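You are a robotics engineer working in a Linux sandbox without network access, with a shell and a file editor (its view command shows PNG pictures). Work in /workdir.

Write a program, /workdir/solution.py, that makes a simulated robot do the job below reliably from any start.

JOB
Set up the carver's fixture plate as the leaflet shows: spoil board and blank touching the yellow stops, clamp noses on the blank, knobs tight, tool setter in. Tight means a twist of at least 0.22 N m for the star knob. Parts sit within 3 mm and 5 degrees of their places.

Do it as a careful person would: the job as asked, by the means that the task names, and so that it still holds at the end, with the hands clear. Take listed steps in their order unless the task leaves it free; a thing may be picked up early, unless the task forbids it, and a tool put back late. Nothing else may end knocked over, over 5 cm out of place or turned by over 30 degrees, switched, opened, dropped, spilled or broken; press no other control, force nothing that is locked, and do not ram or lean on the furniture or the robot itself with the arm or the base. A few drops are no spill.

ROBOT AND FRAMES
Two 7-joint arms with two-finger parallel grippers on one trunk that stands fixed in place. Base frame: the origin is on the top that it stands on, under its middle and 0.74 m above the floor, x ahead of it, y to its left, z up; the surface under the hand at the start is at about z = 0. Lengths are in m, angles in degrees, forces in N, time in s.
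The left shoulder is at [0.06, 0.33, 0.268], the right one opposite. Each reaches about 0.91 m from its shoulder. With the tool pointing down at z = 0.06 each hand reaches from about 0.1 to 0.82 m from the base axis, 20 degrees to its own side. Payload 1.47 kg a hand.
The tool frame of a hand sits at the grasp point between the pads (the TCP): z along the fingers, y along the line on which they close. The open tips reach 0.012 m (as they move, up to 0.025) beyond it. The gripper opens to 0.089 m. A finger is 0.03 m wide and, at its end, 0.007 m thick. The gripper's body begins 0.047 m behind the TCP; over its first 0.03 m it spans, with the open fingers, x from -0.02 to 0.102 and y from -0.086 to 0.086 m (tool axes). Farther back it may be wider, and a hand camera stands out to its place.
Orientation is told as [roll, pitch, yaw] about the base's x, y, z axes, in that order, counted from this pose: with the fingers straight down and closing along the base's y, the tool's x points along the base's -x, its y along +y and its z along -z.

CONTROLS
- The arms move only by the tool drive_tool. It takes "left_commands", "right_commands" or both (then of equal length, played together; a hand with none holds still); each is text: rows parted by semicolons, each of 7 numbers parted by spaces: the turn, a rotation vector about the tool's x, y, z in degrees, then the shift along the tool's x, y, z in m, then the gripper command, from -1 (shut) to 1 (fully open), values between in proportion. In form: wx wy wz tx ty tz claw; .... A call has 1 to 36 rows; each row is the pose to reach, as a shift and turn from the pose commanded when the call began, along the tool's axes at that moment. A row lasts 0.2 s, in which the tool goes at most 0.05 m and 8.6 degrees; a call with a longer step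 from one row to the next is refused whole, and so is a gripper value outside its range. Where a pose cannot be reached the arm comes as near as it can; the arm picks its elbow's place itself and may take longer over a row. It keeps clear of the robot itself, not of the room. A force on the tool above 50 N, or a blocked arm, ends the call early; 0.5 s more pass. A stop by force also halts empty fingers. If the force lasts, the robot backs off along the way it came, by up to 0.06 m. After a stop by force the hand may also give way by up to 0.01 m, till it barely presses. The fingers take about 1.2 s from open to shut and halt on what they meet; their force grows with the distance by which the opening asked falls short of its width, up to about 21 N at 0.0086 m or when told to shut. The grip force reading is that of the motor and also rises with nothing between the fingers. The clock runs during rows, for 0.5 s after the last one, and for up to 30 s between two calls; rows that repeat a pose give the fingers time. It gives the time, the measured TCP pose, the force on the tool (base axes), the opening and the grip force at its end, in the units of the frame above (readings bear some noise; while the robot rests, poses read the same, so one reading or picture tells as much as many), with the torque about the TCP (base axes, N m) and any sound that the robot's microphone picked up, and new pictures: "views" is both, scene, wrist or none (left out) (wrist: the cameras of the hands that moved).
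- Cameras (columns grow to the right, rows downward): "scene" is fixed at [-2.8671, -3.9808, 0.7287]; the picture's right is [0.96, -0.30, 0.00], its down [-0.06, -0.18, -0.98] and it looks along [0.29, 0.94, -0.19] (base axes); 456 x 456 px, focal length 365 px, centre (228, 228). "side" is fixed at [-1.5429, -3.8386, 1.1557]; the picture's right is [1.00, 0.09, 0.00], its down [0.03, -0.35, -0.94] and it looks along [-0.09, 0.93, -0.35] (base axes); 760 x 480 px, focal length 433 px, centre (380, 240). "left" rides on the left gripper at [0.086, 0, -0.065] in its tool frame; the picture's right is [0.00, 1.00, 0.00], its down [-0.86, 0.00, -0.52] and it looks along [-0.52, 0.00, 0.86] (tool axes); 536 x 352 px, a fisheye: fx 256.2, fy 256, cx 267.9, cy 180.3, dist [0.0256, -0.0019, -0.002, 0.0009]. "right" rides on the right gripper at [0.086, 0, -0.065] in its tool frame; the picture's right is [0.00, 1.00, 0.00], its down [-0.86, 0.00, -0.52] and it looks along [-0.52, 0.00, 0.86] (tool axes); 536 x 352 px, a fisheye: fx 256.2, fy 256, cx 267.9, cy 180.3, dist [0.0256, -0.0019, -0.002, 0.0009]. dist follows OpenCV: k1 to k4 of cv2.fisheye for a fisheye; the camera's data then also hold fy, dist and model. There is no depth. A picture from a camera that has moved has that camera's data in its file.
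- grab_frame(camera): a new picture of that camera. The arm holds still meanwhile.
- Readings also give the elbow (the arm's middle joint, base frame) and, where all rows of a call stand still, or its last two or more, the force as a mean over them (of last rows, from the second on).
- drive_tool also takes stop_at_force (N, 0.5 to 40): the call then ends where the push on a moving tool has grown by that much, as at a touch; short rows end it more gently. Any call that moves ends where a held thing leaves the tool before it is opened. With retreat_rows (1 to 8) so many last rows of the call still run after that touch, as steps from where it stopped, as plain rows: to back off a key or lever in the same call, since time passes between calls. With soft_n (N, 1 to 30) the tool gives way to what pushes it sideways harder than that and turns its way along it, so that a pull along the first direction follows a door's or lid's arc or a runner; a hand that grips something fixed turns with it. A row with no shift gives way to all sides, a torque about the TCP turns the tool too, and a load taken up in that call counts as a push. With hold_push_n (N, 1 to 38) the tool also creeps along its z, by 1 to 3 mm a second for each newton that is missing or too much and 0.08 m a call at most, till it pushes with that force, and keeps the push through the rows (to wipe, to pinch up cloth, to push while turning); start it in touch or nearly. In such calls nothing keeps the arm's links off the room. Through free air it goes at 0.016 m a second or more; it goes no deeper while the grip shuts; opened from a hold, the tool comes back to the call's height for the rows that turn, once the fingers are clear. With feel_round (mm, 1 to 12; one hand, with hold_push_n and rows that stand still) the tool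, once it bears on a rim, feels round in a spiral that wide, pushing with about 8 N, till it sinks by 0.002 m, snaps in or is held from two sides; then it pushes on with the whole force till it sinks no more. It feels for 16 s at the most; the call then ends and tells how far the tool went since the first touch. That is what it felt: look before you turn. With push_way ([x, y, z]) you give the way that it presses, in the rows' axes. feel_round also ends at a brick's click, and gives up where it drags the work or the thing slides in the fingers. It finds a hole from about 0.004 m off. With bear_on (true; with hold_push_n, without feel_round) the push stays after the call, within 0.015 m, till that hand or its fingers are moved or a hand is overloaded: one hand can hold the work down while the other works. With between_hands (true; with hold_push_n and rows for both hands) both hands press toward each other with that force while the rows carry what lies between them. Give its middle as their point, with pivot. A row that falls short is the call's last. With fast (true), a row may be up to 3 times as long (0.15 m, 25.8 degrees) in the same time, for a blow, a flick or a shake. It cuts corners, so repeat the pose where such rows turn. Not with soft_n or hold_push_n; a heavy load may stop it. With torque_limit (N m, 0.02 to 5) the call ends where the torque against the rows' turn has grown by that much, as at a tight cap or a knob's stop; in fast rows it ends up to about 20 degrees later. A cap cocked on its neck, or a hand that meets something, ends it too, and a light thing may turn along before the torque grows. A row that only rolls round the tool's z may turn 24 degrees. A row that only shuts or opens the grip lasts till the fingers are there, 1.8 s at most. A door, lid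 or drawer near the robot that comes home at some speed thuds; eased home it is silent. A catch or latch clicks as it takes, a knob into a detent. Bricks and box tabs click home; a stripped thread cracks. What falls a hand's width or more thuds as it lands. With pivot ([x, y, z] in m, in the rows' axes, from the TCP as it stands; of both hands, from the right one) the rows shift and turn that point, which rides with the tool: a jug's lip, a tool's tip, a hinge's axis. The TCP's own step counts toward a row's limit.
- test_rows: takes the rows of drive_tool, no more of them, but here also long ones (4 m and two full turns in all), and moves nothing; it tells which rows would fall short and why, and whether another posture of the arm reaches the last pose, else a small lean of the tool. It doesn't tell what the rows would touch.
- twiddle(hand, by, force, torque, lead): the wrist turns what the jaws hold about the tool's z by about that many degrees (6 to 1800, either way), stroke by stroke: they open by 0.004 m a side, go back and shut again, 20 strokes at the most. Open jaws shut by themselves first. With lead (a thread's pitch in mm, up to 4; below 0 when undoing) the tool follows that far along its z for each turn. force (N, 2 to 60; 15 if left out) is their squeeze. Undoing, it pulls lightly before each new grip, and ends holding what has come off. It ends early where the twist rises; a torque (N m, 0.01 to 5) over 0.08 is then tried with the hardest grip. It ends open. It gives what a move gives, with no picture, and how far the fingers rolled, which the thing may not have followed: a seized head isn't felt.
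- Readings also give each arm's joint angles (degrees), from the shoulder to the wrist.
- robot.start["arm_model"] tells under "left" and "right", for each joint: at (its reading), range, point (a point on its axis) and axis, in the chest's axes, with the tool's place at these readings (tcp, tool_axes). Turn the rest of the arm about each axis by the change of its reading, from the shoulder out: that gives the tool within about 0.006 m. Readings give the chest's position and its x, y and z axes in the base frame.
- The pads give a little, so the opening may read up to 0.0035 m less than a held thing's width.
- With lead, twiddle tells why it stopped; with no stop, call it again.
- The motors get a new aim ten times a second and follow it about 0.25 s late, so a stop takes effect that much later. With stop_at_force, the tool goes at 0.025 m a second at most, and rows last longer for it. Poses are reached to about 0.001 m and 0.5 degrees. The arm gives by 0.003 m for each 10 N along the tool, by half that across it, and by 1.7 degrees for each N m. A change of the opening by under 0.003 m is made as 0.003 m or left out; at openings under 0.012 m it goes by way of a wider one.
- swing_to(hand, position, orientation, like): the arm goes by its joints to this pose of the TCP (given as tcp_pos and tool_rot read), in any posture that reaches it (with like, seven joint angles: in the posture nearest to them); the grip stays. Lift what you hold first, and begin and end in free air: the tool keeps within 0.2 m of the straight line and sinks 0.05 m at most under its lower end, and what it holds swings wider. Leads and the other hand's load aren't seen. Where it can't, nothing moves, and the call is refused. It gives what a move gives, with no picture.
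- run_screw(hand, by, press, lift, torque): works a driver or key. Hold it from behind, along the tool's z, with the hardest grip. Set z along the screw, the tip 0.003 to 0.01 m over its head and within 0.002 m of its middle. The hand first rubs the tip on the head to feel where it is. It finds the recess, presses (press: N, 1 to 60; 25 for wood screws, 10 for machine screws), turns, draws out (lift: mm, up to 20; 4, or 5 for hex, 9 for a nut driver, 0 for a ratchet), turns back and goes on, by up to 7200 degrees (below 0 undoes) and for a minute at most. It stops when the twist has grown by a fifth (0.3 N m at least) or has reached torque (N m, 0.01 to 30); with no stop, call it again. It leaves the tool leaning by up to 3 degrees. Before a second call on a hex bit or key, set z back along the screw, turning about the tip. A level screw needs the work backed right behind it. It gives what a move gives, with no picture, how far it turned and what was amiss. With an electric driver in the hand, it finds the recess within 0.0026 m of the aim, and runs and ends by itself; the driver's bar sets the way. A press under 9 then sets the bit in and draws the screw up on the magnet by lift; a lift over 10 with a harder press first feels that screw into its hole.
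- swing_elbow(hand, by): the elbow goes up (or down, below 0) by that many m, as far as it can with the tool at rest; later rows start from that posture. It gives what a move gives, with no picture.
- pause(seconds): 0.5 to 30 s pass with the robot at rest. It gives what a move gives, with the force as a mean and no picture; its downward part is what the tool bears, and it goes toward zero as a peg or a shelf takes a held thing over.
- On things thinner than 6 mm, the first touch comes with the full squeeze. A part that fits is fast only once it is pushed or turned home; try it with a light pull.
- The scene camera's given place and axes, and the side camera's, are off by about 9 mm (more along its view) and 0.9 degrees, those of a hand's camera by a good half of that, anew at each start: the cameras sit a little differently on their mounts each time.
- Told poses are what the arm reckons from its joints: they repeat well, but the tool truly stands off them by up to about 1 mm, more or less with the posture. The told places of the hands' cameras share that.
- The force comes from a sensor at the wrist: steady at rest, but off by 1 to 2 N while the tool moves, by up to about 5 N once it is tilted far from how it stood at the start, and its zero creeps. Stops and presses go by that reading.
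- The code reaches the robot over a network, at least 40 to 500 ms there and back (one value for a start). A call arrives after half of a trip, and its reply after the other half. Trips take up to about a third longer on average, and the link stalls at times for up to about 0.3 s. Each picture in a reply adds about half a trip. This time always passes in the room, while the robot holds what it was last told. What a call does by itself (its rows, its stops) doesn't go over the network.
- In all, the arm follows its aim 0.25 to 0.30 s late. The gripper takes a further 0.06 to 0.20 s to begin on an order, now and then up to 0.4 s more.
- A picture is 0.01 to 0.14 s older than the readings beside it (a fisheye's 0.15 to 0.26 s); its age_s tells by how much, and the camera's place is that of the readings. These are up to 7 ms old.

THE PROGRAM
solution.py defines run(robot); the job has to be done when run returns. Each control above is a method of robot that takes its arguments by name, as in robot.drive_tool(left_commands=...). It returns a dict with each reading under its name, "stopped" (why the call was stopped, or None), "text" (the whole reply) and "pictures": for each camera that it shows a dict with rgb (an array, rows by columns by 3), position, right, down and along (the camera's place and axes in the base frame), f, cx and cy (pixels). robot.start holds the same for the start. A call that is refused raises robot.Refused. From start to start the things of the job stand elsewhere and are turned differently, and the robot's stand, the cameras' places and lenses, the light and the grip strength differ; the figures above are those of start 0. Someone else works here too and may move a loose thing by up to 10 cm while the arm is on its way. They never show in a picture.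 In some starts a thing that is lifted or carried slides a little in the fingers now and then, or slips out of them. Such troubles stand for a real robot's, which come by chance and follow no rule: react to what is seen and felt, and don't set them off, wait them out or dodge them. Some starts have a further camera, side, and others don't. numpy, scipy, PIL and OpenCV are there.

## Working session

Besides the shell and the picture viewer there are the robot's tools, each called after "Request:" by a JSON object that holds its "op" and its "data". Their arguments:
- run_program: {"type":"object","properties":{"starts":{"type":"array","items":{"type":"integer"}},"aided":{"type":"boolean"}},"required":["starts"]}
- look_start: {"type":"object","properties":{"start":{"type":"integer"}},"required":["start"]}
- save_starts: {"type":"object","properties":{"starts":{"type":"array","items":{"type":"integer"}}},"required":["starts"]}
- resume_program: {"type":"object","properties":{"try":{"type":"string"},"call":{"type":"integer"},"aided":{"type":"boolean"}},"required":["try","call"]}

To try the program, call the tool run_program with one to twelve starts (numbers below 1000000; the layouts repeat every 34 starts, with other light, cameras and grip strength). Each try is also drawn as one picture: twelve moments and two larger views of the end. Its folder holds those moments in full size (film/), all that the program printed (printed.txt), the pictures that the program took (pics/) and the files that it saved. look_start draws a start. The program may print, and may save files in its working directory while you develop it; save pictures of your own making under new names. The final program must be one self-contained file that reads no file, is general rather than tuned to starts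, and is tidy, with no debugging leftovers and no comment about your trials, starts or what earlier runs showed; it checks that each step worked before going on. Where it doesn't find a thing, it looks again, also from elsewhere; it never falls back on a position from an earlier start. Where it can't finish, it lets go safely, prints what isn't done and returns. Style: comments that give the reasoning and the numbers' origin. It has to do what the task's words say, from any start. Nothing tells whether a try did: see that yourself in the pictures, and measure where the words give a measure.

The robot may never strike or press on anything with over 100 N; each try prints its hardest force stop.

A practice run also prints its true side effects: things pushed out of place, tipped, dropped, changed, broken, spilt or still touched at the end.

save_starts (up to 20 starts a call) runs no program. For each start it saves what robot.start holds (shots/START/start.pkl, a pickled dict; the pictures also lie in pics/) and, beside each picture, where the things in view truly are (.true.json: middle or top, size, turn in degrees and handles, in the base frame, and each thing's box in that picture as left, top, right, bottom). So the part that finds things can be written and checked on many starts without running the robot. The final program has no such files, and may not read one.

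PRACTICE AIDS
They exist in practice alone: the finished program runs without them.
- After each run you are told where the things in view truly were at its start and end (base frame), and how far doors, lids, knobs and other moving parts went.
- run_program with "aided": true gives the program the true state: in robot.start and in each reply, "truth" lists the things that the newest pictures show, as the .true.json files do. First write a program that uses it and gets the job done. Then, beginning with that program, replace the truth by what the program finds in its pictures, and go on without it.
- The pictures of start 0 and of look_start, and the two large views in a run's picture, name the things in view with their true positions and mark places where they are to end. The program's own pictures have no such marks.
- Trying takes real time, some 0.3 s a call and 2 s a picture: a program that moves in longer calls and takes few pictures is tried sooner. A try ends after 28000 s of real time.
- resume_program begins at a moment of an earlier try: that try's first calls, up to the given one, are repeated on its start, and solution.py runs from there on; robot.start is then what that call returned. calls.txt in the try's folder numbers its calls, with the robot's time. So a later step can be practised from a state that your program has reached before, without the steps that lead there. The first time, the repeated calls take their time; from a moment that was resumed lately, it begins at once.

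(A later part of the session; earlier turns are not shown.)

View /workdir/v/e.png

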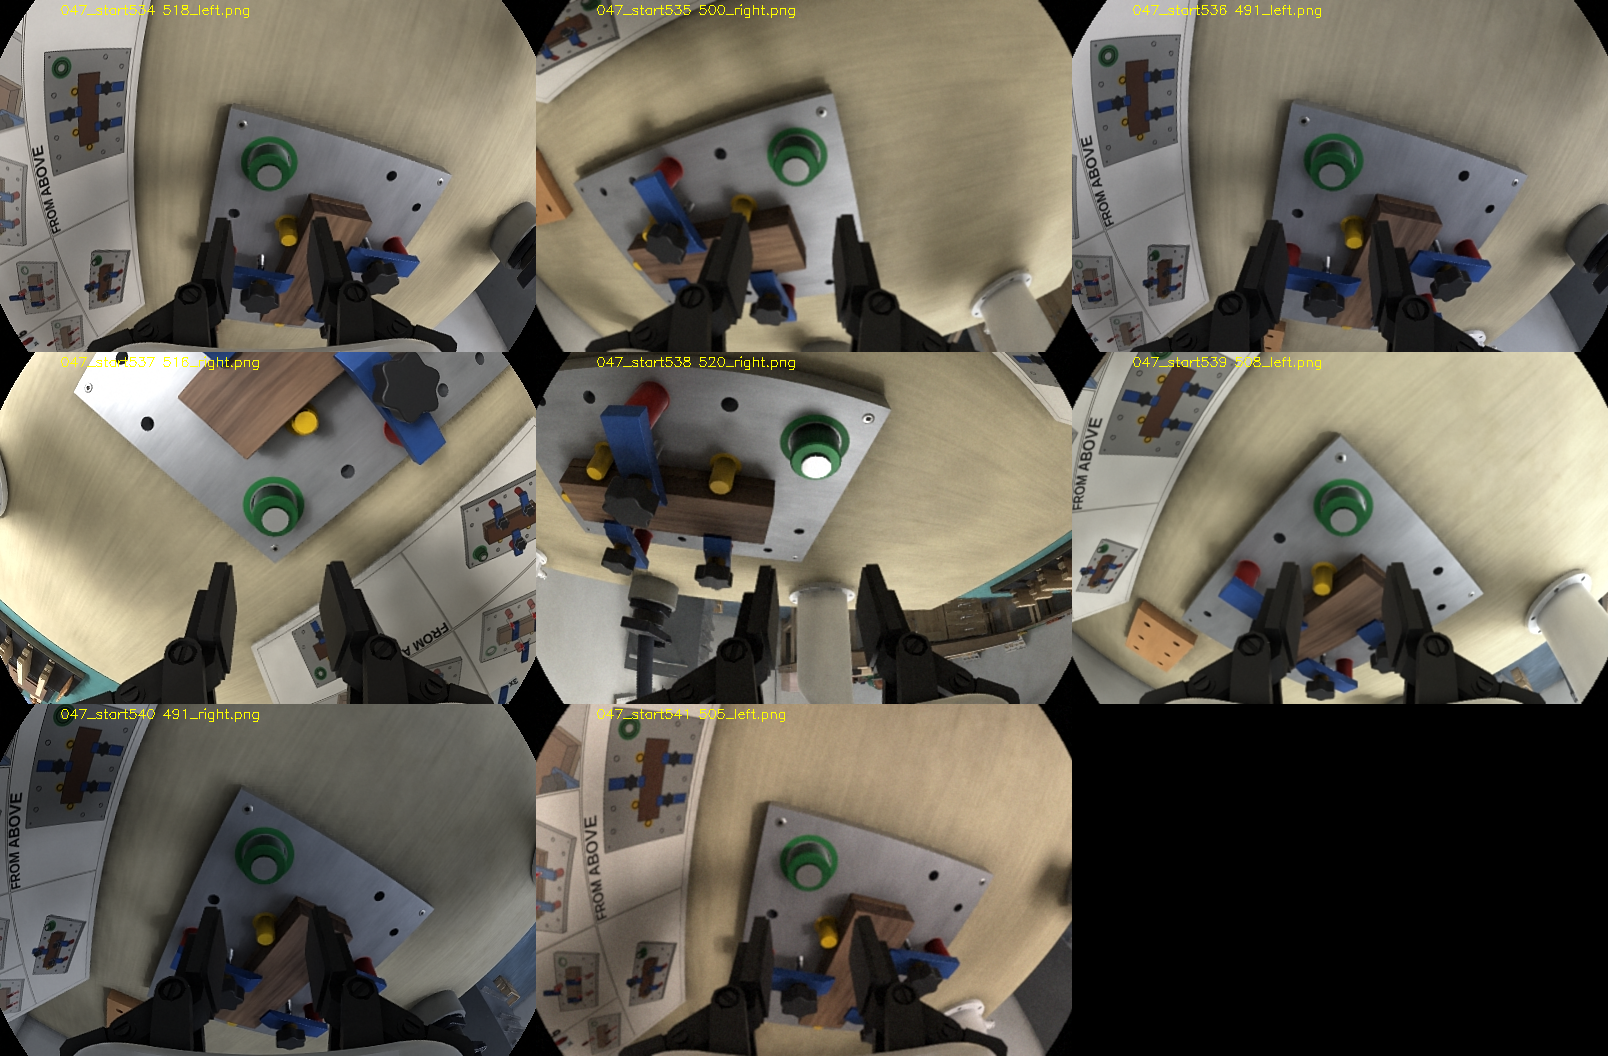

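Request:
{"op": "run_program", "data": {"starts": [542,543,544,545,546,547,548,549]}}

```text
start 542: the program ran to its end; ended at 1335 s after 469 calls; force stops 0; side effects: none; picture: runs/048_start542/film.png
truly, at the start (base frame, m): yellow stop middle [0.229, 0.551, 0.018], turned 10.0 degrees; red heel post middle [0.532, 0.613, 0.021], turned 158.0 degrees; blue strap clamp middle [0.224, -0.289, 0.005], turned -13.0 degrees; yellow stop middle [0.178, 0.544, 0.018], turned 7.0 degrees; red heel post middle [0.48, 0.365, 0.011], turned -2.0 degrees; yellow stop middle [0.569, 0.538, 0.018], turned -57.0 degrees; red heel post middle [0.177, 0.329, 0.011], turned -100.0 degrees; blue strap clamp middle [0.412, -0.023, 0.005], turned 9.0 degrees; spoil board middle [0.184, 0.464, 0.005], turned -179.0 degrees; thick carving blank middle [0.333, 0.463, 0.009], turned -95.0 degrees; green tool setter middle [0.252, -0.092, 0.016], turned -50.0 degrees; star knob middle [0.179, 0.092, 0.012], turned 74.0 degrees; star knob middle [0.317, -0.115, 0.012], turned 75.0 degrees; leaflet middle [0.622, 0.168, 0.133], turned -90.0 degrees
truly, at the end (base frame, m): yellow stop middle [0.37, 0.249, 0.023], turned -101.0 degrees; red heel post middle [0.421, 0.199, 0.026], turned 97.0 degrees; blue strap clamp middle [0.274, 0.15, 0.051], turned -90.0 degrees; yellow stop middle [0.37, 0.149, 0.023], turned -80.0 degrees; red heel post middle [0.245, 0.246, 0.026], turned -114.0 degrees; blue strap clamp middle [0.393, 0.199, 0.051], turned 89.0 degrees; red heel post middle [0.245, 0.15, 0.026], turned -140.0 degrees; blue strap clamp middle [0.274, 0.246, 0.051], turned -90.0 degrees; spoil board middle [0.334, 0.199, 0.023], turned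 -90.0 degrees; thick carving blank middle [0.334, 0.199, 0.037], turned 90.0 degrees; green tool setter middle [0.403, 0.09, 0.026], turned -63.0 degrees; star knob middle [0.283, 0.15, 0.067], turned -168.0 degrees; star knob middle [0.383, 0.198, 0.067], turned -136.0 degrees; star knob middle [0.283, 0.246, 0.067], turned -165.0 degrees
[204] REFUSED swing_to it found no way there; nothing moved
red heel post: the left arm finds no free way.
The fixture is set up.
calls 470 cpu 54

start 543: the program ran to its end; ended at 1268 s after 432 calls; force stops 0; side effects: none; picture: runs/048_start543/film.png
truly, at the start (base frame, m): yellow stop middle [0.562, 0.42, 0.018], turned 31.0 degrees; red heel post middle [0.32, 0.536, 0.021], turned 82.0 degrees; blue strap clamp middle [0.201, -0.126, 0.005], turned -1.0 degrees; yellow stop middle [0.536, 0.365, 0.008], turned -94.0 degrees; red heel post middle [0.365, 0.517, 0.021], turned -172.0 degrees; blue strap clamp middle [0.17, -0.02, 0.005], turned 127.0 degrees; yellow stop middle [0.497, 0.247, 0.018], turned -126.0 degrees; red heel post middle [0.259, 0.306, 0.021], turned -90.0 degrees; blue strap clamp middle [0.161, 0.158, 0.005], turned 164.0 degrees; spoil board middle [0.206, 0.403, 0.005], turned 170.0 degrees; thick carving blank middle [0.349, 0.398, 0.009], turned -92.0 degrees; green tool setter middle [0.356, -0.135, 0.016], turned -84.0 degrees; star knob middle [0.2, -0.269, 0.012], turned 4.0 degrees; star knob middle [0.486, 0.166, 0.012], turned 73.0 degrees; star knob middle [0.282, -0.103, 0.012], turned -33.0 degrees; leaflet middle [0.627, 0.068, 0.133], turned -90.0 degrees
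truly, at the end (base frame, m): yellow stop middle [0.37, 0.148, 0.023], turned -11.0 degrees; red heel post middle [0.245, 0.146, 0.026], turned 70.0 degrees; blue strap clamp middle [0.274, 0.05, 0.051], turned -90.0 degrees; yellow stop middle [0.37, 0.048, 0.023], turned 110.0 degrees; red heel post middle [0.421, 0.098, 0.026], turned 168.0 degrees; blue strap clamp middle [0.273, 0.145, 0.051], turned -90.0 degrees; red heel post middle [0.245, 0.05, 0.026], turned 164.0 degrees; blue strap clamp middle [0.392, 0.098, 0.051], turned 90.0 degrees; spoil board middle [0.334, 0.099, 0.023], turned -90.0 degrees; thick carving blank middle [0.334, 0.098, 0.037], turned -90.0 degrees; green tool setter middle [0.403, -0.009, 0.026], turned -86.0 degrees; star knob middle [0.283, 0.05, 0.067], turned 41.0 degrees; star knob middle [0.383, 0.098, 0.067], turned -164.0 degrees; star knob middle [0.283, 0.146, 0.067], turned 124.0 degrees
The fixture is set up.
calls 433 cpu 39

start 544: the program ran to its end; ended at 1439 s after 522 calls; force stops 0; side effects: none; picture: runs/048_start544/film.png
truly, at the start (base frame, m): yellow stop middle [0.533, 0.228, 0.008], turned -79.0 degrees; red heel post middle [0.614, 0.264, 0.021], turned 148.0 degrees; blue strap clamp middle [0.474, -0.451, 0.005], turned -41.0 degrees; yellow stop middle [0.325, 0.307, 0.018], turned 171.0 degrees; red heel post middle [0.186, -0.003, 0.011], turned 91.0 degrees; blue strap clamp middle [0.34, -0.363, 0.005], turned 128.0 degrees; yellow stop middle [0.629, 0.112, 0.018], turned 94.0 degrees; red heel post middle [0.445, 0.329, 0.021], turned 36.0 degrees; blue strap clamp middle [0.16, -0.243, 0.005], turned 8.0 degrees; spoil board middle [0.095, 0.149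, 0.005], turned 168.0 degrees; thick carving blank middle [0.346, 0.154, 0.009], turned -84.0 degrees; green tool setter middle [0.168, -0.48, 0.016], turned 41.0 degrees; star knob middle [0.363, -0.462, 0.012], turned 110.0 degrees; star knob middle [0.417, -0.549, 0.012], turned 112.0 degrees; star knob middle [0.175, -0.375, 0.012], turned -22.0 degrees; drilled post block middle [0.453, 0.173, 0.01], turned -90.0 degrees
truly, at the end (base frame, m): blue strap clamp middle [0.275, -0.15, 0.051], turned -90.0 degrees; red heel post middle [0.245, -0.15, 0.026], turned -51.0 degrees; blue strap clamp middle [0.273, -0.054, 0.051], turned -90.0 degrees; yellow stop middle [0.37, -0.051, 0.023], turned -34.0 degrees; red heel post middle [0.245, -0.054, 0.026], turned -156.0 degrees; blue strap clamp middle [0.393, -0.103, 0.051], turned 90.0 degrees; spoil board middle [0.334, -0.101, 0.023], turned 90.0 degrees; thick carving blank middle [0.334, -0.101, 0.037], turned -90.0 degrees; green tool setter middle [0.403, -0.209, 0.026], turned 148.0 degrees; star knob middle [0.283, -0.054, 0.067], turned -31.0 degrees; star knob middle [0.383, -0.102, 0.067], turned -46.0 degrees; star knob middle [0.283, -0.15, 0.067], turned 118.0 degrees
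yellow stop: the left arm finds no free way.
spoil board: the fingers did not close on it.
spoil board: the right arm finds no free way.
spoil board: the right arm finds no free way.
[158] REFUSED swing_to it found no way there; nothing moved
The fixture is set up.
calls 523 cpu 59

start 545: the program ran to its end; ended at 1296 s after 474 calls; force stops 0; side effects: none; picture: runs/048_start545/film.png
truly, at the start (base frame, m): yellow stop middle [0.196, 0.233, 0.008], turned 89.0 degrees; red heel post middle [0.521, 0.29, 0.021], turned -87.0 degrees; blue strap clamp middle [0.346, -0.371, 0.005], turned -26.0 degrees; yellow stop middle [0.456, 0.158, 0.018], turned -63.0 degrees; blue strap clamp middle [0.13, -0.034, 0.005], turned -20.0 degrees; yellow stop middle [0.495, 0.149, 0.018], turned -52.0 degrees; red heel post middle [0.472, 0.003, 0.021], turned -142.0 degrees; blue strap clamp middle [0.448, -0.235, 0.005], turned 148.0 degrees; spoil board middle [0.27, 0.275, 0.005], turned -90.0 degrees; thick carving blank middle [0.356, 0.272, 0.009], turned -92.0 degrees; green tool setter middle [0.517, -0.429, 0.016], turned 91.0 degrees; star knob middle [0.474, -0.079, 0.012], turned 124.0 degrees; star knob middle [0.359, -0.25, 0.012], turned 33.0 degrees; star knob middle [0.161, -0.295, 0.012], turned 38.0 degrees; leaflet middle [0.626, -0.028, 0.133], turned -88.0 degrees; drilled post block middle [0.453, 0.273, 0.01], turned -90.0 degrees
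truly, at the end (base frame, m): yellow stop middle [0.37, -0.052, 0.023], turned -61.0 degrees; red heel post middle [0.421, -0.002, 0.026], turned -103.0 degrees; blue strap clamp middle [0.275, 0.047, 0.051], turned -90.0 degrees; yellow stop middle [0.333, 0.097, 0.023], turned -15.0 degrees; red heel post middle [0.245, 0.046, 0.026], turned 169.0 degrees; blue strap clamp middle [0.393, -0.002, 0.051], turned 89.0 degrees; yellow stop middle [0.37, 0.048, 0.023], turned -63.0 degrees; red heel post middle [0.245, -0.05, 0.026], turned 159.0 degrees; blue strap clamp middle [0.273, -0.05, 0.051], turned -90.0 degrees; spoil board middle [0.334, -0.002, 0.023], turned -90.0 degrees; thick carving blank middle [0.334, -0.002, 0.037], turned -90.0 degrees; green tool setter middle [0.403, -0.11, 0.026], turned 92.0 degrees; star knob middle [0.283, 0.046, 0.067], turned -151.0 degrees; star knob middle [0.383, -0.002, 0.067], turned 150.0 degrees; star knob middle [0.283, -0.05, 0.067], turned 68.0 degrees
The fixture is set up.
calls 475 cpu 41

start 546: the program ran to its end; ended at 1309 s after 450 calls; force stops 0; side effects: none; picture: runs/048_start546/film.png
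truly, at the start (base frame, m): yellow stop middle [0.306, 0.445, 0.018], turned -7.0 degrees; red heel post middle [0.428, 0.669, 0.021], turned 43.0 degrees; blue strap clamp middle [0.397, -0.202, 0.005], turned -23.0 degrees; yellow stop middle [0.451, 0.188, 0.018], turned 10.0 degrees; red heel post middle [0.186, 0.298, 0.021], turned 8.0 degrees; blue strap clamp middle [0.433, -0.036, 0.005], turned -11.0 degrees; yellow stop middle [0.295, 0.356, 0.008], turned 57.0 degrees; red heel post middle [0.465, 0.104, 0.021], turned 45.0 degrees; blue strap clamp middle [0.226, -0.16, 0.005], turned -116.0 degrees; spoil board middle [0.155, 0.507, 0.005], turned -144.0 degrees; thick carving blank middle [0.359, 0.463, 0.009], turned -91.0 degrees; green tool setter middle [0.076, 0.072, 0.016], turned -144.0 degrees; star knob middle [0.229, 0.021, 0.012], turned -157.0 degrees; star knob middle [0.16, 0.179, 0.012], turned 73.0 degrees; star knob middle [0.379, -0.286, 0.012], turned -156.0 degrees; leaflet middle [0.624, 0.091, 0.133], turned -88.0 degrees
truly, at the end (base frame, m): yellow stop middle [0.333, 0.297, 0.023], turned -63.0 degrees; red heel post middle [0.421, 0.198, 0.026], turned -8.0 degrees; blue strap clamp middle [0.274, 0.15, 0.051], turned -90.0 degrees; yellow stop middle [0.37, 0.248, 0.023], turned 5.0 degrees; red heel post middle [0.245, 0.246, 0.026], turned 6.0 degrees; blue strap clamp middle [0.274, 0.246, 0.051], turned -90.0 degrees; yellow stop middle [0.37, 0.148, 0.023], turned 124.0 degrees; red heel post middle [0.245, 0.15, 0.026], turned 50.0 degrees; blue strap clamp middle [0.393, 0.198, 0.051], turned 90.0 degrees; spoil board middle [0.334, 0.199, 0.023], turned -90.0 degrees; thick carving blank middle [0.334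, 0.198, 0.037], turned -90.0 degrees; green tool setter middle [0.403, 0.089, 0.026], turned -170.0 degrees; star knob middle [0.383, 0.198, 0.067], turned -57.0 degrees; star knob middle [0.283, 0.15, 0.067], turned -157.0 degrees; star knob middle [0.283, 0.246, 0.067], turned -30.0 degrees
spoil board: the fingers met something beside it.
The fixture is set up.
calls 451 cpu 48

start 547: the program ran to its end; ended at 1268 s after 432 calls; force stops 0; side effects: none; picture: runs/048_start547/film.png
truly, at the start (base frame, m): red heel post middle [0.523, 0.397, 0.021], turned -47.0 degrees; blue strap clamp middle [0.469, -0.391, 0.005], turned 156.0 degrees; yellow stop middle [0.411, 0.471, 0.018], turned 143.0 degrees; red heel post middle [0.257, 0.355, 0.021], turned 49.0 degrees; blue strap clamp middle [0.37, -0.266, 0.005], turned 118.0 degrees; yellow stop middle [0.201, 0.242, 0.018], turned 28.0 degrees; red heel post middle [0.513, 0.129, 0.021], turned 4.0 degrees; spoil board middle [0.258, 0.257, 0.005], turned -89.0 degrees; thick carving blank middle [0.341, 0.313, 0.009], turned -90.0 degrees; green tool setter middle [0.29, -0.227, 0.016], turned -86.0 degrees; star knob middle [0.334, -0.392, 0.012], turned -2.0 degrees; star knob middle [0.453, -0.258, 0.012], turned 88.0 degrees; star knob middle [0.223, -0.252, 0.012], turned -95.0 degrees; drilled post block middle [0.453, 0.273, 0.01], turned -90.0 degrees; leaflet middle [0.615, -0.142, 0.133], turned -89.0 degrees
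truly, at the end (base frame, m): yellow stop middle [0.37, -0.052, 0.023], turned 0.0 degrees; red heel post middle [0.421, -0.002, 0.026], turned -104.0 degrees; blue strap clamp middle [0.274, -0.049, 0.051], turned -90.0 degrees; yellow stop middle [0.333, 0.097, 0.023], turned 110.0 degrees; red heel post middle [0.245, -0.05, 0.026], turned 53.0 degrees; blue strap clamp middle [0.393, -0.002, 0.051], turned 89.0 degrees; yellow stop middle [0.37, 0.048, 0.023], turned 11.0 degrees; red heel post middle [0.245, 0.046, 0.026], turned -21.0 degrees; blue strap clamp middle [0.274, 0.046, 0.051], turned -90.0 degrees; thick carving blank middle [0.334, -0.002, 0.037], turned -90.0 degrees; green tool setter middle [0.403, -0.11, 0.026], turned -67.0 degrees; star knob middle [0.283, 0.046, 0.067], turned 135.0 degrees; star knob middle [0.283, -0.05, 0.067], turned -110.0 degrees; star knob middle [0.383, -0.002, 0.067], turned 106.0 degrees
spoil board: the fingers did not close on it.
The fixture is set up.
calls 433 cpu 37

start 548: the program ran to its end; ended at 1371 s after 464 calls; force stops 0; side effects: none; picture: runs/048_start548/film.png
truly, at the start (base frame, m): yellow stop middle [0.548, 0.063, 0.018], turned -154.0 degrees; red heel post middle [0.655, 0.131, 0.021], turned 87.0 degrees; blue strap clamp middle [0.437, -0.309, 0.005], turned 57.0 degrees; yellow stop middle [0.478, -0.004, 0.018], turned -26.0 degrees; red heel post middle [0.472, -0.059, 0.021], turned -170.0 degrees; blue strap clamp middle [0.374, -0.427, 0.005], turned -168.0 degrees; yellow stop middle [0.587, 0.095, 0.018], turned -123.0 degrees; red heel post middle [0.248, 0.139, 0.021], turned -121.0 degrees; blue strap clamp middle [0.31, -0.301,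 0.005], turned 118.0 degrees; spoil board middle [0.116, 0.136, 0.005], turned -128.0 degrees; thick carving blank middle [0.347, 0.173, 0.009], turned -85.0 degrees; green tool setter middle [0.21, -0.448, 0.016], turned 65.0 degrees; star knob middle [0.171, -0.033, 0.012], turned 109.0 degrees; star knob middle [0.422, -0.522, 0.012], turned 63.0 degrees; star knob middle [0.188, -0.247, 0.012], turned -52.0 degrees; drilled post block middle [0.453, 0.173, 0.01], turned -90.0 degrees
truly, at the end (base frame, m): yellow stop middle [0.37, -0.152, 0.023], turned 142.0 degrees; blue strap clamp middle [0.273, -0.054, 0.051], turned -90.0 degrees; yellow stop middle [0.333, -0.003, 0.023], turned -42.0 degrees; red heel post middle [0.245, -0.15, 0.026], turned 170.0 degrees; blue strap clamp middle [0.274, -0.149, 0.051], turned -90.0 degrees; yellow stop middle [0.37, -0.052, 0.023], turned -162.0 degrees; red heel post middle [0.245, -0.054, 0.026], turned 94.0 degrees; blue strap clamp middle [0.391, -0.102, 0.051], turned 90.0 degrees; thick carving blank middle [0.334, -0.102, 0.037], turned -90.0 degrees; green tool setter middle [0.402, -0.21, 0.026], turned 101.0 degrees; star knob middle [0.383, -0.102, 0.067], turned -117.0 degrees; star knob middle [0.283, -0.054, 0.067], turned -74.0 degrees; star knob middle [0.283, -0.15, 0.067], turned 101.0 degrees
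blank: the fingers met something beside it.
The fixture is set up.
calls 465 cpu 49

start 549: the program ran to its end; ended at 1191 s after 383 calls; force stops 0; side effects: none; picture: runs/048_start549/film.png
truly, at the start (base frame, m): yellow stop middle [0.625, 0.458, 0.018], turned 171.0 degrees; red heel post middle [0.274, 0.592, 0.021], turned 77.0 degrees; blue strap clamp middle [0.365, 0.003, 0.005], turned 139.0 degrees; yellow stop middle [0.286, 0.388, 0.018], turned -77.0 degrees; red heel post middle [0.503, 0.616, 0.021], turned -141.0 degrees; blue strap clamp middle [0.489, -0.104, 0.005], turned -52.0 degrees; yellow stop middle [0.292, 0.487, 0.018], turned -137.0 degrees; red heel post middle [0.49, 0.322, 0.021], turned -8.0 degrees; blue strap clamp middle [0.301, -0.11, 0.005], turned 40.0 degrees; spoil board middle [0.171, 0.531, 0.005], turned 109.0 degrees; thick carving blank middle [0.351, 0.451, 0.009], turned -88.0 degrees; green tool setter middle [0.485, 0.01, 0.016], turned 172.0 degrees; star knob middle [0.131, 0.059, 0.012], turned -3.0 degrees; star knob middle [0.341, -0.182, 0.012], turned -5.0 degrees; star knob middle [0.201, -0.22, 0.012], turned 7.0 degrees; drilled post block middle [0.453, 0.473, 0.01], turned -90.0 degrees
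truly, at the end (base frame, m): yellow stop middle [0.37, 0.248, 0.023], turned 34.0 degrees; red heel post middle [0.421, 0.198, 0.026], turned -103.0 degrees; blue strap clamp middle [0.274, 0.15, 0.051], turned -90.0 degrees; yellow stop middle [0.37, 0.148, 0.023], turned -86.0 degrees; red heel post middle [0.245, 0.246, 0.026], turned -166.0 degrees; blue strap clamp middle [0.274, 0.246, 0.051], turned -90.0 degrees; yellow stop middle [0.333, 0.297, 0.023], turned 162.0 degrees; red heel post middle [0.245, 0.15, 0.026], turned -83.0 degrees; blue strap clamp middle [0.391, 0.198, 0.051], turned 90.0 degrees; spoil board middle [0.334, 0.199, 0.023], turned 90.0 degrees; thick carving blank middle [0.334, 0.198, 0.037], turned -90.0 degrees; green tool setter middle [0.403, 0.09, 0.026], turned 161.0 degrees; star knob middle [0.283, 0.15, 0.067], turned 147.0 degrees; star knob middle [0.383, 0.198, 0.067], turned -177.0 degrees; star knob middle [0.283, 0.246, 0.067], turned 113.0 degrees
The fixture is set up.
calls 384 cpu 36
```

```bash
cd /workdir && export OMP_NUM_THREADS=1 && grep -n -B2 -A2 "no free way" runs/048_start544/dev.txt runs/048_start542/dev.txt | cut -c1-200; cat t48.py | head -40
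```

```text
runs/048_start544/dev.txt-14-[90] grip yellow stop left tilt 30 open 0.0156 at [0.531 0.228 0.008] fit [-0.255  0.091  0.231] 0.1662 0.84 0.6984951 q [0, 42, 10, 90, 3, 77, 18]
runs/048_start544/dev.txt-15-[97] in hand [-0.09  0.04  0.94] 0.85 0.0738 0.0954 
runs/048_start544/dev.txt:16:yellow stop: the left arm finds no free way.
runs/048_start544/dev.txt-17-[117] grip yellow stop left tilt 0 open 0.0159 at [0.34  0.358 0.018] fit [1.28 0.09 0.07] 0.2398 0.82 0.59433675 q [-4, -13, -2, 167, 0, 26, 106]
runs/048_start544/dev.txt-18-[122] in hand [-0.88  0.04  1.35] -0.3215 0.1451 0.1009 
--
runs/048_start544/dev.txt-23-[129]    check yellow stop misfit 0.13 off 0.6 turned 0.0
runs/048_start544/dev.txt-24-spoil board: the fingers did not close on it.
runs/048_start544/dev.txt:25:spoil board: the right arm finds no free way.
runs/048_start544/dev.txt-26-[155] grip spoil board right tilt 60 open 0.0561 at [0.054 0.218 0.005] fit [ 1.02 -0.17  0.14] 0.1775 0.99 0.990719 q [24, 71, 54, 88, 3, 67, -115]
runs/048_start544/dev.txt:27:spoil board: the right arm finds no free way.
runs/048_start544/dev.txt-28-[158] REFUSED swing_to it found no way there; nothing moved
runs/048_start544/dev.txt-29-[162] in hand [-1.42  0.24  0.17] -0.1679 0.152 0.1171 
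--
runs/048_start542/dev.txt-53-[204] REFUSED swing_to it found no way there; nothing moved
runs/048_start542/dev.txt-54-[208] in hand [0.16  0.044 0.428] 1.15 0.0122 0.0124 
runs/048_start542/dev.txt:55:red heel post: the left arm finds no free way.
runs/048_start542/dev.txt-56-[227] grip red heel post left tilt 0 open 0.0216 at [0.2   0.639 0.021] fit [-0.165  0.051  0.095] 0.0712 0.83 0.91700816 q [-11, -4, -56, 156, -8, 27, 110]
runs/048_start542/dev.txt-57-[231] in hand [-0.88  0.06  0.81] 0.3512 0.0268 0.0166 
# replay a run's calls through the present program: python3 t48.py run upto ; stops at first divergence or at call upto
from lib import *
import lib
class Stop(Exception):pass
class Replay:
    class Refused(Exception):pass
    def __init__(s,log,upto):s.log=log;s.i=0;s.start=log[0][2];s.upto=upto
    def __getattr__(s,name):
        def f(**kw):
            s.i+=1
            if s.i>=min(s.upto,len(s.log)):raise Stop(f'end at {s.i}')
            n,k,r=s.log[s.i]
            if n!=name or set(k)!=set(kw):raise Stop(f'diverged at {s.i}: {name} {list(kw)} vs {n} {list(k)}')
            if isinstance(r,str):raise s.Refused(r)
            return r
        return f
def replay(run,upto,quiet=True):
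    log=load(run);r=Replay(log,upto);j=Job(r)
    if quiet:lib.dev=lambda *a:None
    try:j.work()
    except Stop as e:print(e)
    except Trouble as e:print('gave up',e)
    return j,log
if __name__=='__main__':
    j,log=replay(sys.argv[1],int(sys.argv[2]))
    b=j.bench
    for p in b.parts:print(p.shape.name,p.middle,round(p.lean),'yaw %.0f'%np.degrees(np.arctan2(p.T[1,0],p.T[0,0])),round(p.misfit,2),'fitted'*(p.place is not None))
    for a in b.arms:print(np.degrees(a.tried).round(),[np.degrees(q).round() for q in a.shunned])
```

```bash
cd /workdir && cat src/a_parts.py; ./build.sh final; awk 'length>120' solution.py; grep -n "dev(\|TRUE\|truth\|open(\|pickle" solution.py; python3 -m pyflakes solution.py 2>&1 | head; ./build.sh
```

```text
"""Set up the carver's fixture plate in the leaflet's order.

Stops, spoil board, blank, heel posts, clamps, knobs and tool setter are found with the hand
cameras by fitting their outlines, carried by whichever arm has room, and seated by touch.
Lengths are in m and angles in degrees unless a name says otherwise; poses are 4 x 4 matrices.
"""
import collections
import copy
import functools
import itertools

import cv2
import numpy as np
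from numpy.linalg import inv, norm
from scipy.ndimage import maximum_filter1d
from scipy.optimize import least_squares
from scipy.sparse.csgraph import dijkstra
from scipy.spatial import ConvexHull
from scipy.spatial.distance import cdist
from scipy.spatial.transform import Rotation

# ------------------------------------------------------------------------------------ geometry

X, Y, Z = np.eye(3)


class Trouble(Exception):
    """A step did not work out; the message says why."""


def pose(rotation=np.eye(3), position=(0, 0, 0)):
    T = np.eye(4)
    T[:3, :3], T[:3, 3] = rotation, position
    return T


def shift(position):
    return pose(position=position)


def turn(axis, degrees):
    return pose(Rotation.from_rotvec(np.multiply(axis, degrees), degrees=True).as_matrix())


def apply(T, points):
    return np.asarray(points) @ T[:3, :3].T + T[:3, 3]


def unit(v):
    return v / (norm(v, axis=-1, keepdims=True) + 1e-12)


def angle(u, v):
    return np.degrees(np.arccos(np.clip(unit(u) @ unit(v), -1, 1)))


def rotation_between(A, B):
    """Rotation vector (radians, base axes) that takes pose A's axes to pose B's."""
    return Rotation.from_matrix(B[:3, :3] @ A[:3, :3].T).as_rotvec()


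def blend(A, B, share):
    R = Rotation.from_rotvec(share * rotation_between(A, B)).as_matrix() @ A[:3, :3]
    return pose(R, A[:3, 3] + share * (B[:3, 3] - A[:3, 3]))


def ramp(value, low, high):
    return np.clip((value - low) / (high - low), 0, 1)


def disc(radius):
    return cv2.getStructuringElement(cv2.MORPH_ELLIPSE, (2 * radius + 1,) * 2)


def lathe(*profile):
    """Corners of a convex turned body, from (radius, height) pairs."""
    a = np.radians(np.arange(0, 360, 15))
    return np.vstack([np.c_[r * np.cos(a), r * np.sin(a), np.full(len(a), z)] for r, z in profile])


def box(low, high):
    return np.array(list(itertools.product(*zip(low, high))))


def slab(length, width, height):
    return box((-length / 2, -width / 2, 0), (length / 2, width / 2, height))


def beyond(corners, points):
    """How far points lie outside a convex body as seen from above, below zero inside."""
    sides = ConvexHull(corners[:, :2]).equations
    return (points[..., :2] @ sides[:, :2].T + sides[:, 2]).max(-1)


def skin(pieces, spacing=0.004):
    """Points that cover the surfaces of convex pieces, for clearance checks."""
    points = []
    for piece in pieces:
        for a, b, c in piece[ConvexHull(piece).simplices]:
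            n = int(max(norm(b - a), norm(c - a), norm(c - b)) / spacing) + 1
            i, j = np.triu_indices(n + 1)
            points.append(a + np.outer(i / n, b - a) + np.outer((j - i) / n, c - a))
    points = np.vstack(points)
    return points[np.unique(np.round(points / spacing * 1.3), axis=0, return_index=True)[1]]


# ------------------------------------------------------------------------------- the kit's parts
# All sizes are those of the kit, measured from close views with a calibrated hand camera.
# A part's frame has its origin in the middle of its underside and z up as it is fitted.

class Shape:
    """A kind of part.

    pieces: convex bodies in its colour;
    marks: bodies in another colour, each with the side from which it hides the pieces;
    rests: (turn, yaws, rarity) for each way it can lie on a level top;
    pinches: (closing axis, width, point to hold, how far the tips may pass below that point);
    spin: the turn about z after which it looks the same again;
    reversed: the turn that stands the pieces on their heads in the same place, which only the marks give away.
    """

    def __init__(self, name, pieces, rests, pinches=(), spin=360, marks=(), count=1):
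        self.name, self.pieces, self.rests, self.pinches = name, pieces, rests, pinches
        self.spin, self.marks, self.count, self.kind = spin, marks, count, self
        self.corners = np.vstack(list(pieces) + [corners for corners, _ in marks])
        self.height = self.corners[:, 2].max()
        self.middle = Z * self.height / 2
        self.radius = norm(self.corners - self.middle, axis=1).max()
        self.skin = skin(pieces)
        self.reversed = shift((pieces[0][:, 2].min() + pieces[0][:, 2].max()) * Z) @ UPSIDE_DOWN

    def looking(self, pieces):
        """The same kind of part with another outline."""
        other = copy.copy(self)
        other.pieces, other.marks = pieces, ()
        return other

    def lowest(self, T):
        return apply(T, self.corners)[:, 2].min()

    def resting(self, turned, xy, level):
        """The pose with the given turn, its middle over xy and its lowest point on level."""
        return shift([*(np.asarray(xy[:2]) - apply(turned, self.middle)[:2]), level - self.lowest(turned)]) @ turned


UPRIGHT, UPSIDE_DOWN, ON_SIDE, ON_END = np.eye(4), turn(X, 180), turn(X, 90), turn(Y, -90)
ROUND = 15
ROUND_RESTS = [(UPRIGHT, [0], 0), (ON_END, range(0, 360, 20), 0.03), (UPSIDE_DOWN, [0], 0.1)]
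FLAT_RESTS = [(UPRIGHT, range(0, 180, 10), 0)]
SPIGOT = 0.013


def pin_shape(name, radius, height):
    """The tips end 6 mm above the head's shoulder, and so above the plate; lying, it can also be held endwise."""
    pieces = [lathe((0.0033, 0), (0.0045, 0.002), (0.0045, SPIGOT)), lathe((radius, SPIGOT), (radius, height))]
    pinches = [(Y, 2 * radius, 0.029 * Z, 0.01), (Z, height, height / 2 * Z, 0.006)]
    return Shape(name, pieces, ROUND_RESTS, pinches, ROUND, count=3)


def board_shape(name, thickness):
    """Held 25 mm off the middle, the fingers come down between the studs and the stops."""
    pinches = [(Y, 0.056, np.array([x, 0, thickness / 2]), 0.003)
               for x in (0, -0.025, 0.025, -0.05, 0.05, -0.075, 0.075)]
    return Shape(name, [slab(0.18, 0.056, thickness)], FLAT_RESTS, pinches, 180)


STOP = pin_shape("yellow stop", 0.008, 0.036)
POST = pin_shape("red heel post", 0.011, 0.041)
SPOIL = board_shape("spoil board", 0.010)
BLANK = board_shape("blank", 0.018)
BLOCK = Shape("post block", [slab(0.17, 0.096, 0.02)], FLAT_RESTS)

# The clamp's x points to its bevelled nose; the hole lies off the middle, toward the nose.
CLAMP_HOLE = np.array([0.009, 0, 0])
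CLAMP = Shape(
    "strap clamp",
    [np.array([(x, y, z) for y in (-0.012, 0.012)
               for x, z in ((0.041, 0), (0.041, 0.003), (0.028, 0.01), (-0.041, 0.01), (-0.041, 0))])],
    [(UPRIGHT, range(0, 360, 12), 0), (ON_END, range(0, 360, 30), 0.1),
     (ON_SIDE, range(0, 360, 12), 0.2), (inv(ON_SIDE), range(0, 360, 12), 0.2)],
    [(axis, width, np.array([x, 0, 0.005]), 0.003)
     for x in (0.009, -0.008, 0.021, -0.028) for axis, width in ((Y, 0.024), (Z, 0.01))]
    + [(X, 0.082, 0.005 * Z, 0.004)],
    marks=[(lathe((0.0045, 0.01)) + CLAMP_HOLE, Z), (lathe((0.0045, 0)) + CLAMP_HOLE, -Z)], count=3)

# Six lobes round a core, on a brass hub. The first lobe lies on x, so pads along y meet two each.
# Toppled, it stands on one lobe or two, or leans at 52 degrees on two and the hub.
KNOB = Shape(
    "star knob",
    [lathe((0.0145, 0.011), (0.0145, 0.023))]
    + [apply(turn(Z, a), lathe((0.005, 0.011), (0.005, 0.023))[::2] + 0.0125 * X) for a in range(0, 360, 60)],
    [(UPRIGHT, range(0, 60, 15), 0), (UPSIDE_DOWN, range(0, 60, 15), 0.1)]
    + [(toppled, range(0, 360, 20), 0.1) for toppled in (ON_END, ON_SIDE, turn(X, 52))],
    [(Y, 0.032, 0.017 * Z, 0.008), (Z, 0.023, 0.0115 * Z, 0.008)], 60,
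    [(lathe((0.008, 0), (0.008, 0.011)), 0 * Z)], count=3)

SETTER = Shape("tool setter", [lathe((0.0152, 0), (0.016, 0.0008), (0.016, 0.0255))],
               [(UPRIGHT, [0], 0), (ON_END, range(0, 360, 20), 0.1), (UPSIDE_DOWN, [0], 0.1)],
               [(Y, 0.032, 0.02 * Z, 0.007)], ROUND, [(lathe((0.009, 0.0255), (0.009, 0.031)), Z)])

PINS, BOARDS, WOODS = (STOP, POST), (SPOIL, BLANK), (SPOIL, BLANK, BLOCK)
COLOURS = [(STOP,), (POST,), WOODS, (CLAMP,), (KNOB,), (SETTER,)]
SHAPES = sum(COLOURS, ())

# The plate's frame has its origin on the top face, under the blank's middle, with x toward the
# leaflet and y toward the end stop, as the leaflet's view from above has it.
PLATE_TOP = 0.018
PLATE_BODY = box((-0.11, -0.145, -PLATE_TOP), (0.11, 0.145, 0))
STOP_HOLES = [(0, 0.0982), (0.0362, 0.05), (0.0362, -0.05)]
# A pin can shift this far off its hole's axis before it bears on the wall.
PLAY = 0.0008
POST_HOLES = [(0.088, 0), (-0.088, 0.048), (-0.088, -0.048)]
POCKET, POCKET_DEPTH = (0.07, -0.108), 0.008
SUNK = {STOP: SPIGOT, POST: SPIGOT, SETTER: POCKET_DEPTH}
STACK = SPOIL.height + BLANK.height
STUDS = [(0.05, 0), (-0.05, 0.048), (-0.05, -0.048)]
STUD_HEIGHT = 0.045
STUD_BODIES = [lathe((0.004, 0), (0.004, STUD_HEIGHT)) + (*xy, 0) for xy in STUDS]
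PLAIN_HOLES = [(0.088, 0.1), (0.088, 0.05), (0.088, -0.05), (-0.04, 0.125), (-0.04, -0.125),
               (-0.088, 0.1), (-0.088, 0), (-0.088, -0.1)]
# Circles to sight on: (middle, outer radius, the part whose colour it has).
DARK = "dark hole"
RINGS = ([(xy, 0.012, STOP) for xy in STOP_HOLES] + [(xy, 0.012, POST) for xy in POST_HOLES]
         + [(POCKET, 0.0233, SETTER)])
CIRCLES = RINGS + [(xy, 0.0049, DARK) for xy in PLAIN_HOLES]

# The leaflet leans back on a stand, at 60 degrees; its frame has its origin in the middle of its foot.
LEAFLET_BODY = np.array([(x, y, z) for y in (-0.21, 0.21) for x, z in ((0, 0), (0.15, 0.265), (0.193, 0))])
LEAFLET_FACES = np.vstack([np.unique(ConvexHull(LEAFLET_BODY).equations.round(6), axis=0), (0, 0, 1, -0.265)])

# The robot's fixed parts as balls (x, y, z, radius): the mast's foot and bracket, its pole, which
# leans back by 1 in 4, and its head; then the column under a shoulder, from the shoulder's foot.
MAST = np.array([(0, 0, 0.02, 0.055), (0, 0, 0.07, 0.045), (0.04, 0, 0.1, 0.037), (-0.05, 0, 0.1, 0.04)]
                + [(0.03 - z / 4, 0, z, 0.025) for z in np.arange(0.13, 0.77, 0.03)] + [(-0.16, 0, 0.82, 0.07)])
COLUMN = np.array([(0, 0, 0.01, 0.068)] + [(0, 0, z, 0.057) for z in np.arange(0.05, 0.24, 0.045)])
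COLUMN_BODIES = [lathe((0.066, 0), (0.066, 0.014)), lathe((0.052, 0), (0.052, 0.3))]

# ------------------------------------------------------------------------------------- the hand

FULL_OPENING = 0.089
FINGER_WIDTH = 0.03
PAD_HALF_WIDTH = FINGER_WIDTH / 2 + 0.001
NO_LOAD = np.zeros((0, 3))
# The tool's axes at zero roll, pitch and yaw, and the camera's nominal mount, both as specified.
TOOL_DOWN = pose(np.diag([-1.0, 1, -1]))
CAMERA_MOUNT = pose(np.array([Y, unit(np.array([-0.856, 0, -0.517])), unit(np.array([-0.517, 0, 0.856]))]).T,
                    (0.086, 0, -0.065))


def tip_reach(opening):
    """How far the tips stand beyond the TCP: they swing on links of 55 mm (from touching a top)."""
    return np.sqrt(0.055 ** 2 - ((opening - 0.017) / 2) ** 2) - 0.0296


def hand_boxes(opening):
    """The gripper as (low, high) boxes in its tool frame, sized from the other hand's pictures."""
    w, tip = opening / 2, tip_reach(opening)
    finger = [((-PAD_HALF_WIDTH, w, tip - 0.04), (PAD_HALF_WIDTH, w + 0.007, tip)),
              ((-0.009, w, tip - 0.042), (0.009, w + 0.0135, tip - 0.007)),
              ((-0.015, w - 0.004, tip - 0.058), (0.015, w + 0.025, tip - 0.04)),
              ((-0.015, 0.02, tip - 0.1), (0.015, min(w + 0.05, 0.087), tip - 0.058))]
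    mirrored = [((a[0], -b[1], a[2]), (b[0], -a[1], b[2])) for a, b in finger]
    body = [((-0.024, -0.054, -0.08), (0.034, 0.054, -0.047)),
            ((-0.036, -0.054, -0.17), (0.038, 0.054, -0.08)),
            ((-0.057, -0.02, -0.125), (-0.03, 0.02, -0.078)),
            ((0.035, -0.01, -0.127), (0.08, 0.01, -0.088)),
            ((0.074, -0.016, -0.1), (0.11, 0.016, -0.062)),
            ((-0.046, -0.046, -0.29), (0.046, 0.046, -0.17))]
    return np.array(finger + mirrored + body)


def hand_corners(opening):
    return np.vstack([box(low, high) for low, high in hand_boxes(opening)])


@functools.cache
def hand_skin(*openings):
    """Points all over the hand, with its fingers at each of the openings."""
    fingers = [box(*size) for opening in openings for size in hand_boxes(opening)[:8]]
    return np.vstack([skin(fingers, 0.004), skin([box(*size) for size in hand_boxes(0)[8:]], 0.009),
                      *(hand_corners(opening) for opening in openings)])


@functools.cache
def hand_shell(opening):
    """A coarser skin, for keeping the hand off the walls and the leaflet."""
    return np.vstack([skin([box(*size) for size in hand_boxes(opening)[:-1]], 0.025), hand_corners(opening)[:-8]])


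def tool_pose(position, yaw, pitch=0):
    return shift(position) @ turn(Z, yaw) @ turn(Y, pitch) @ TOOL_DOWN
2436 solution.py
python3.13: No module named pyflakes
2508 solution.py
```

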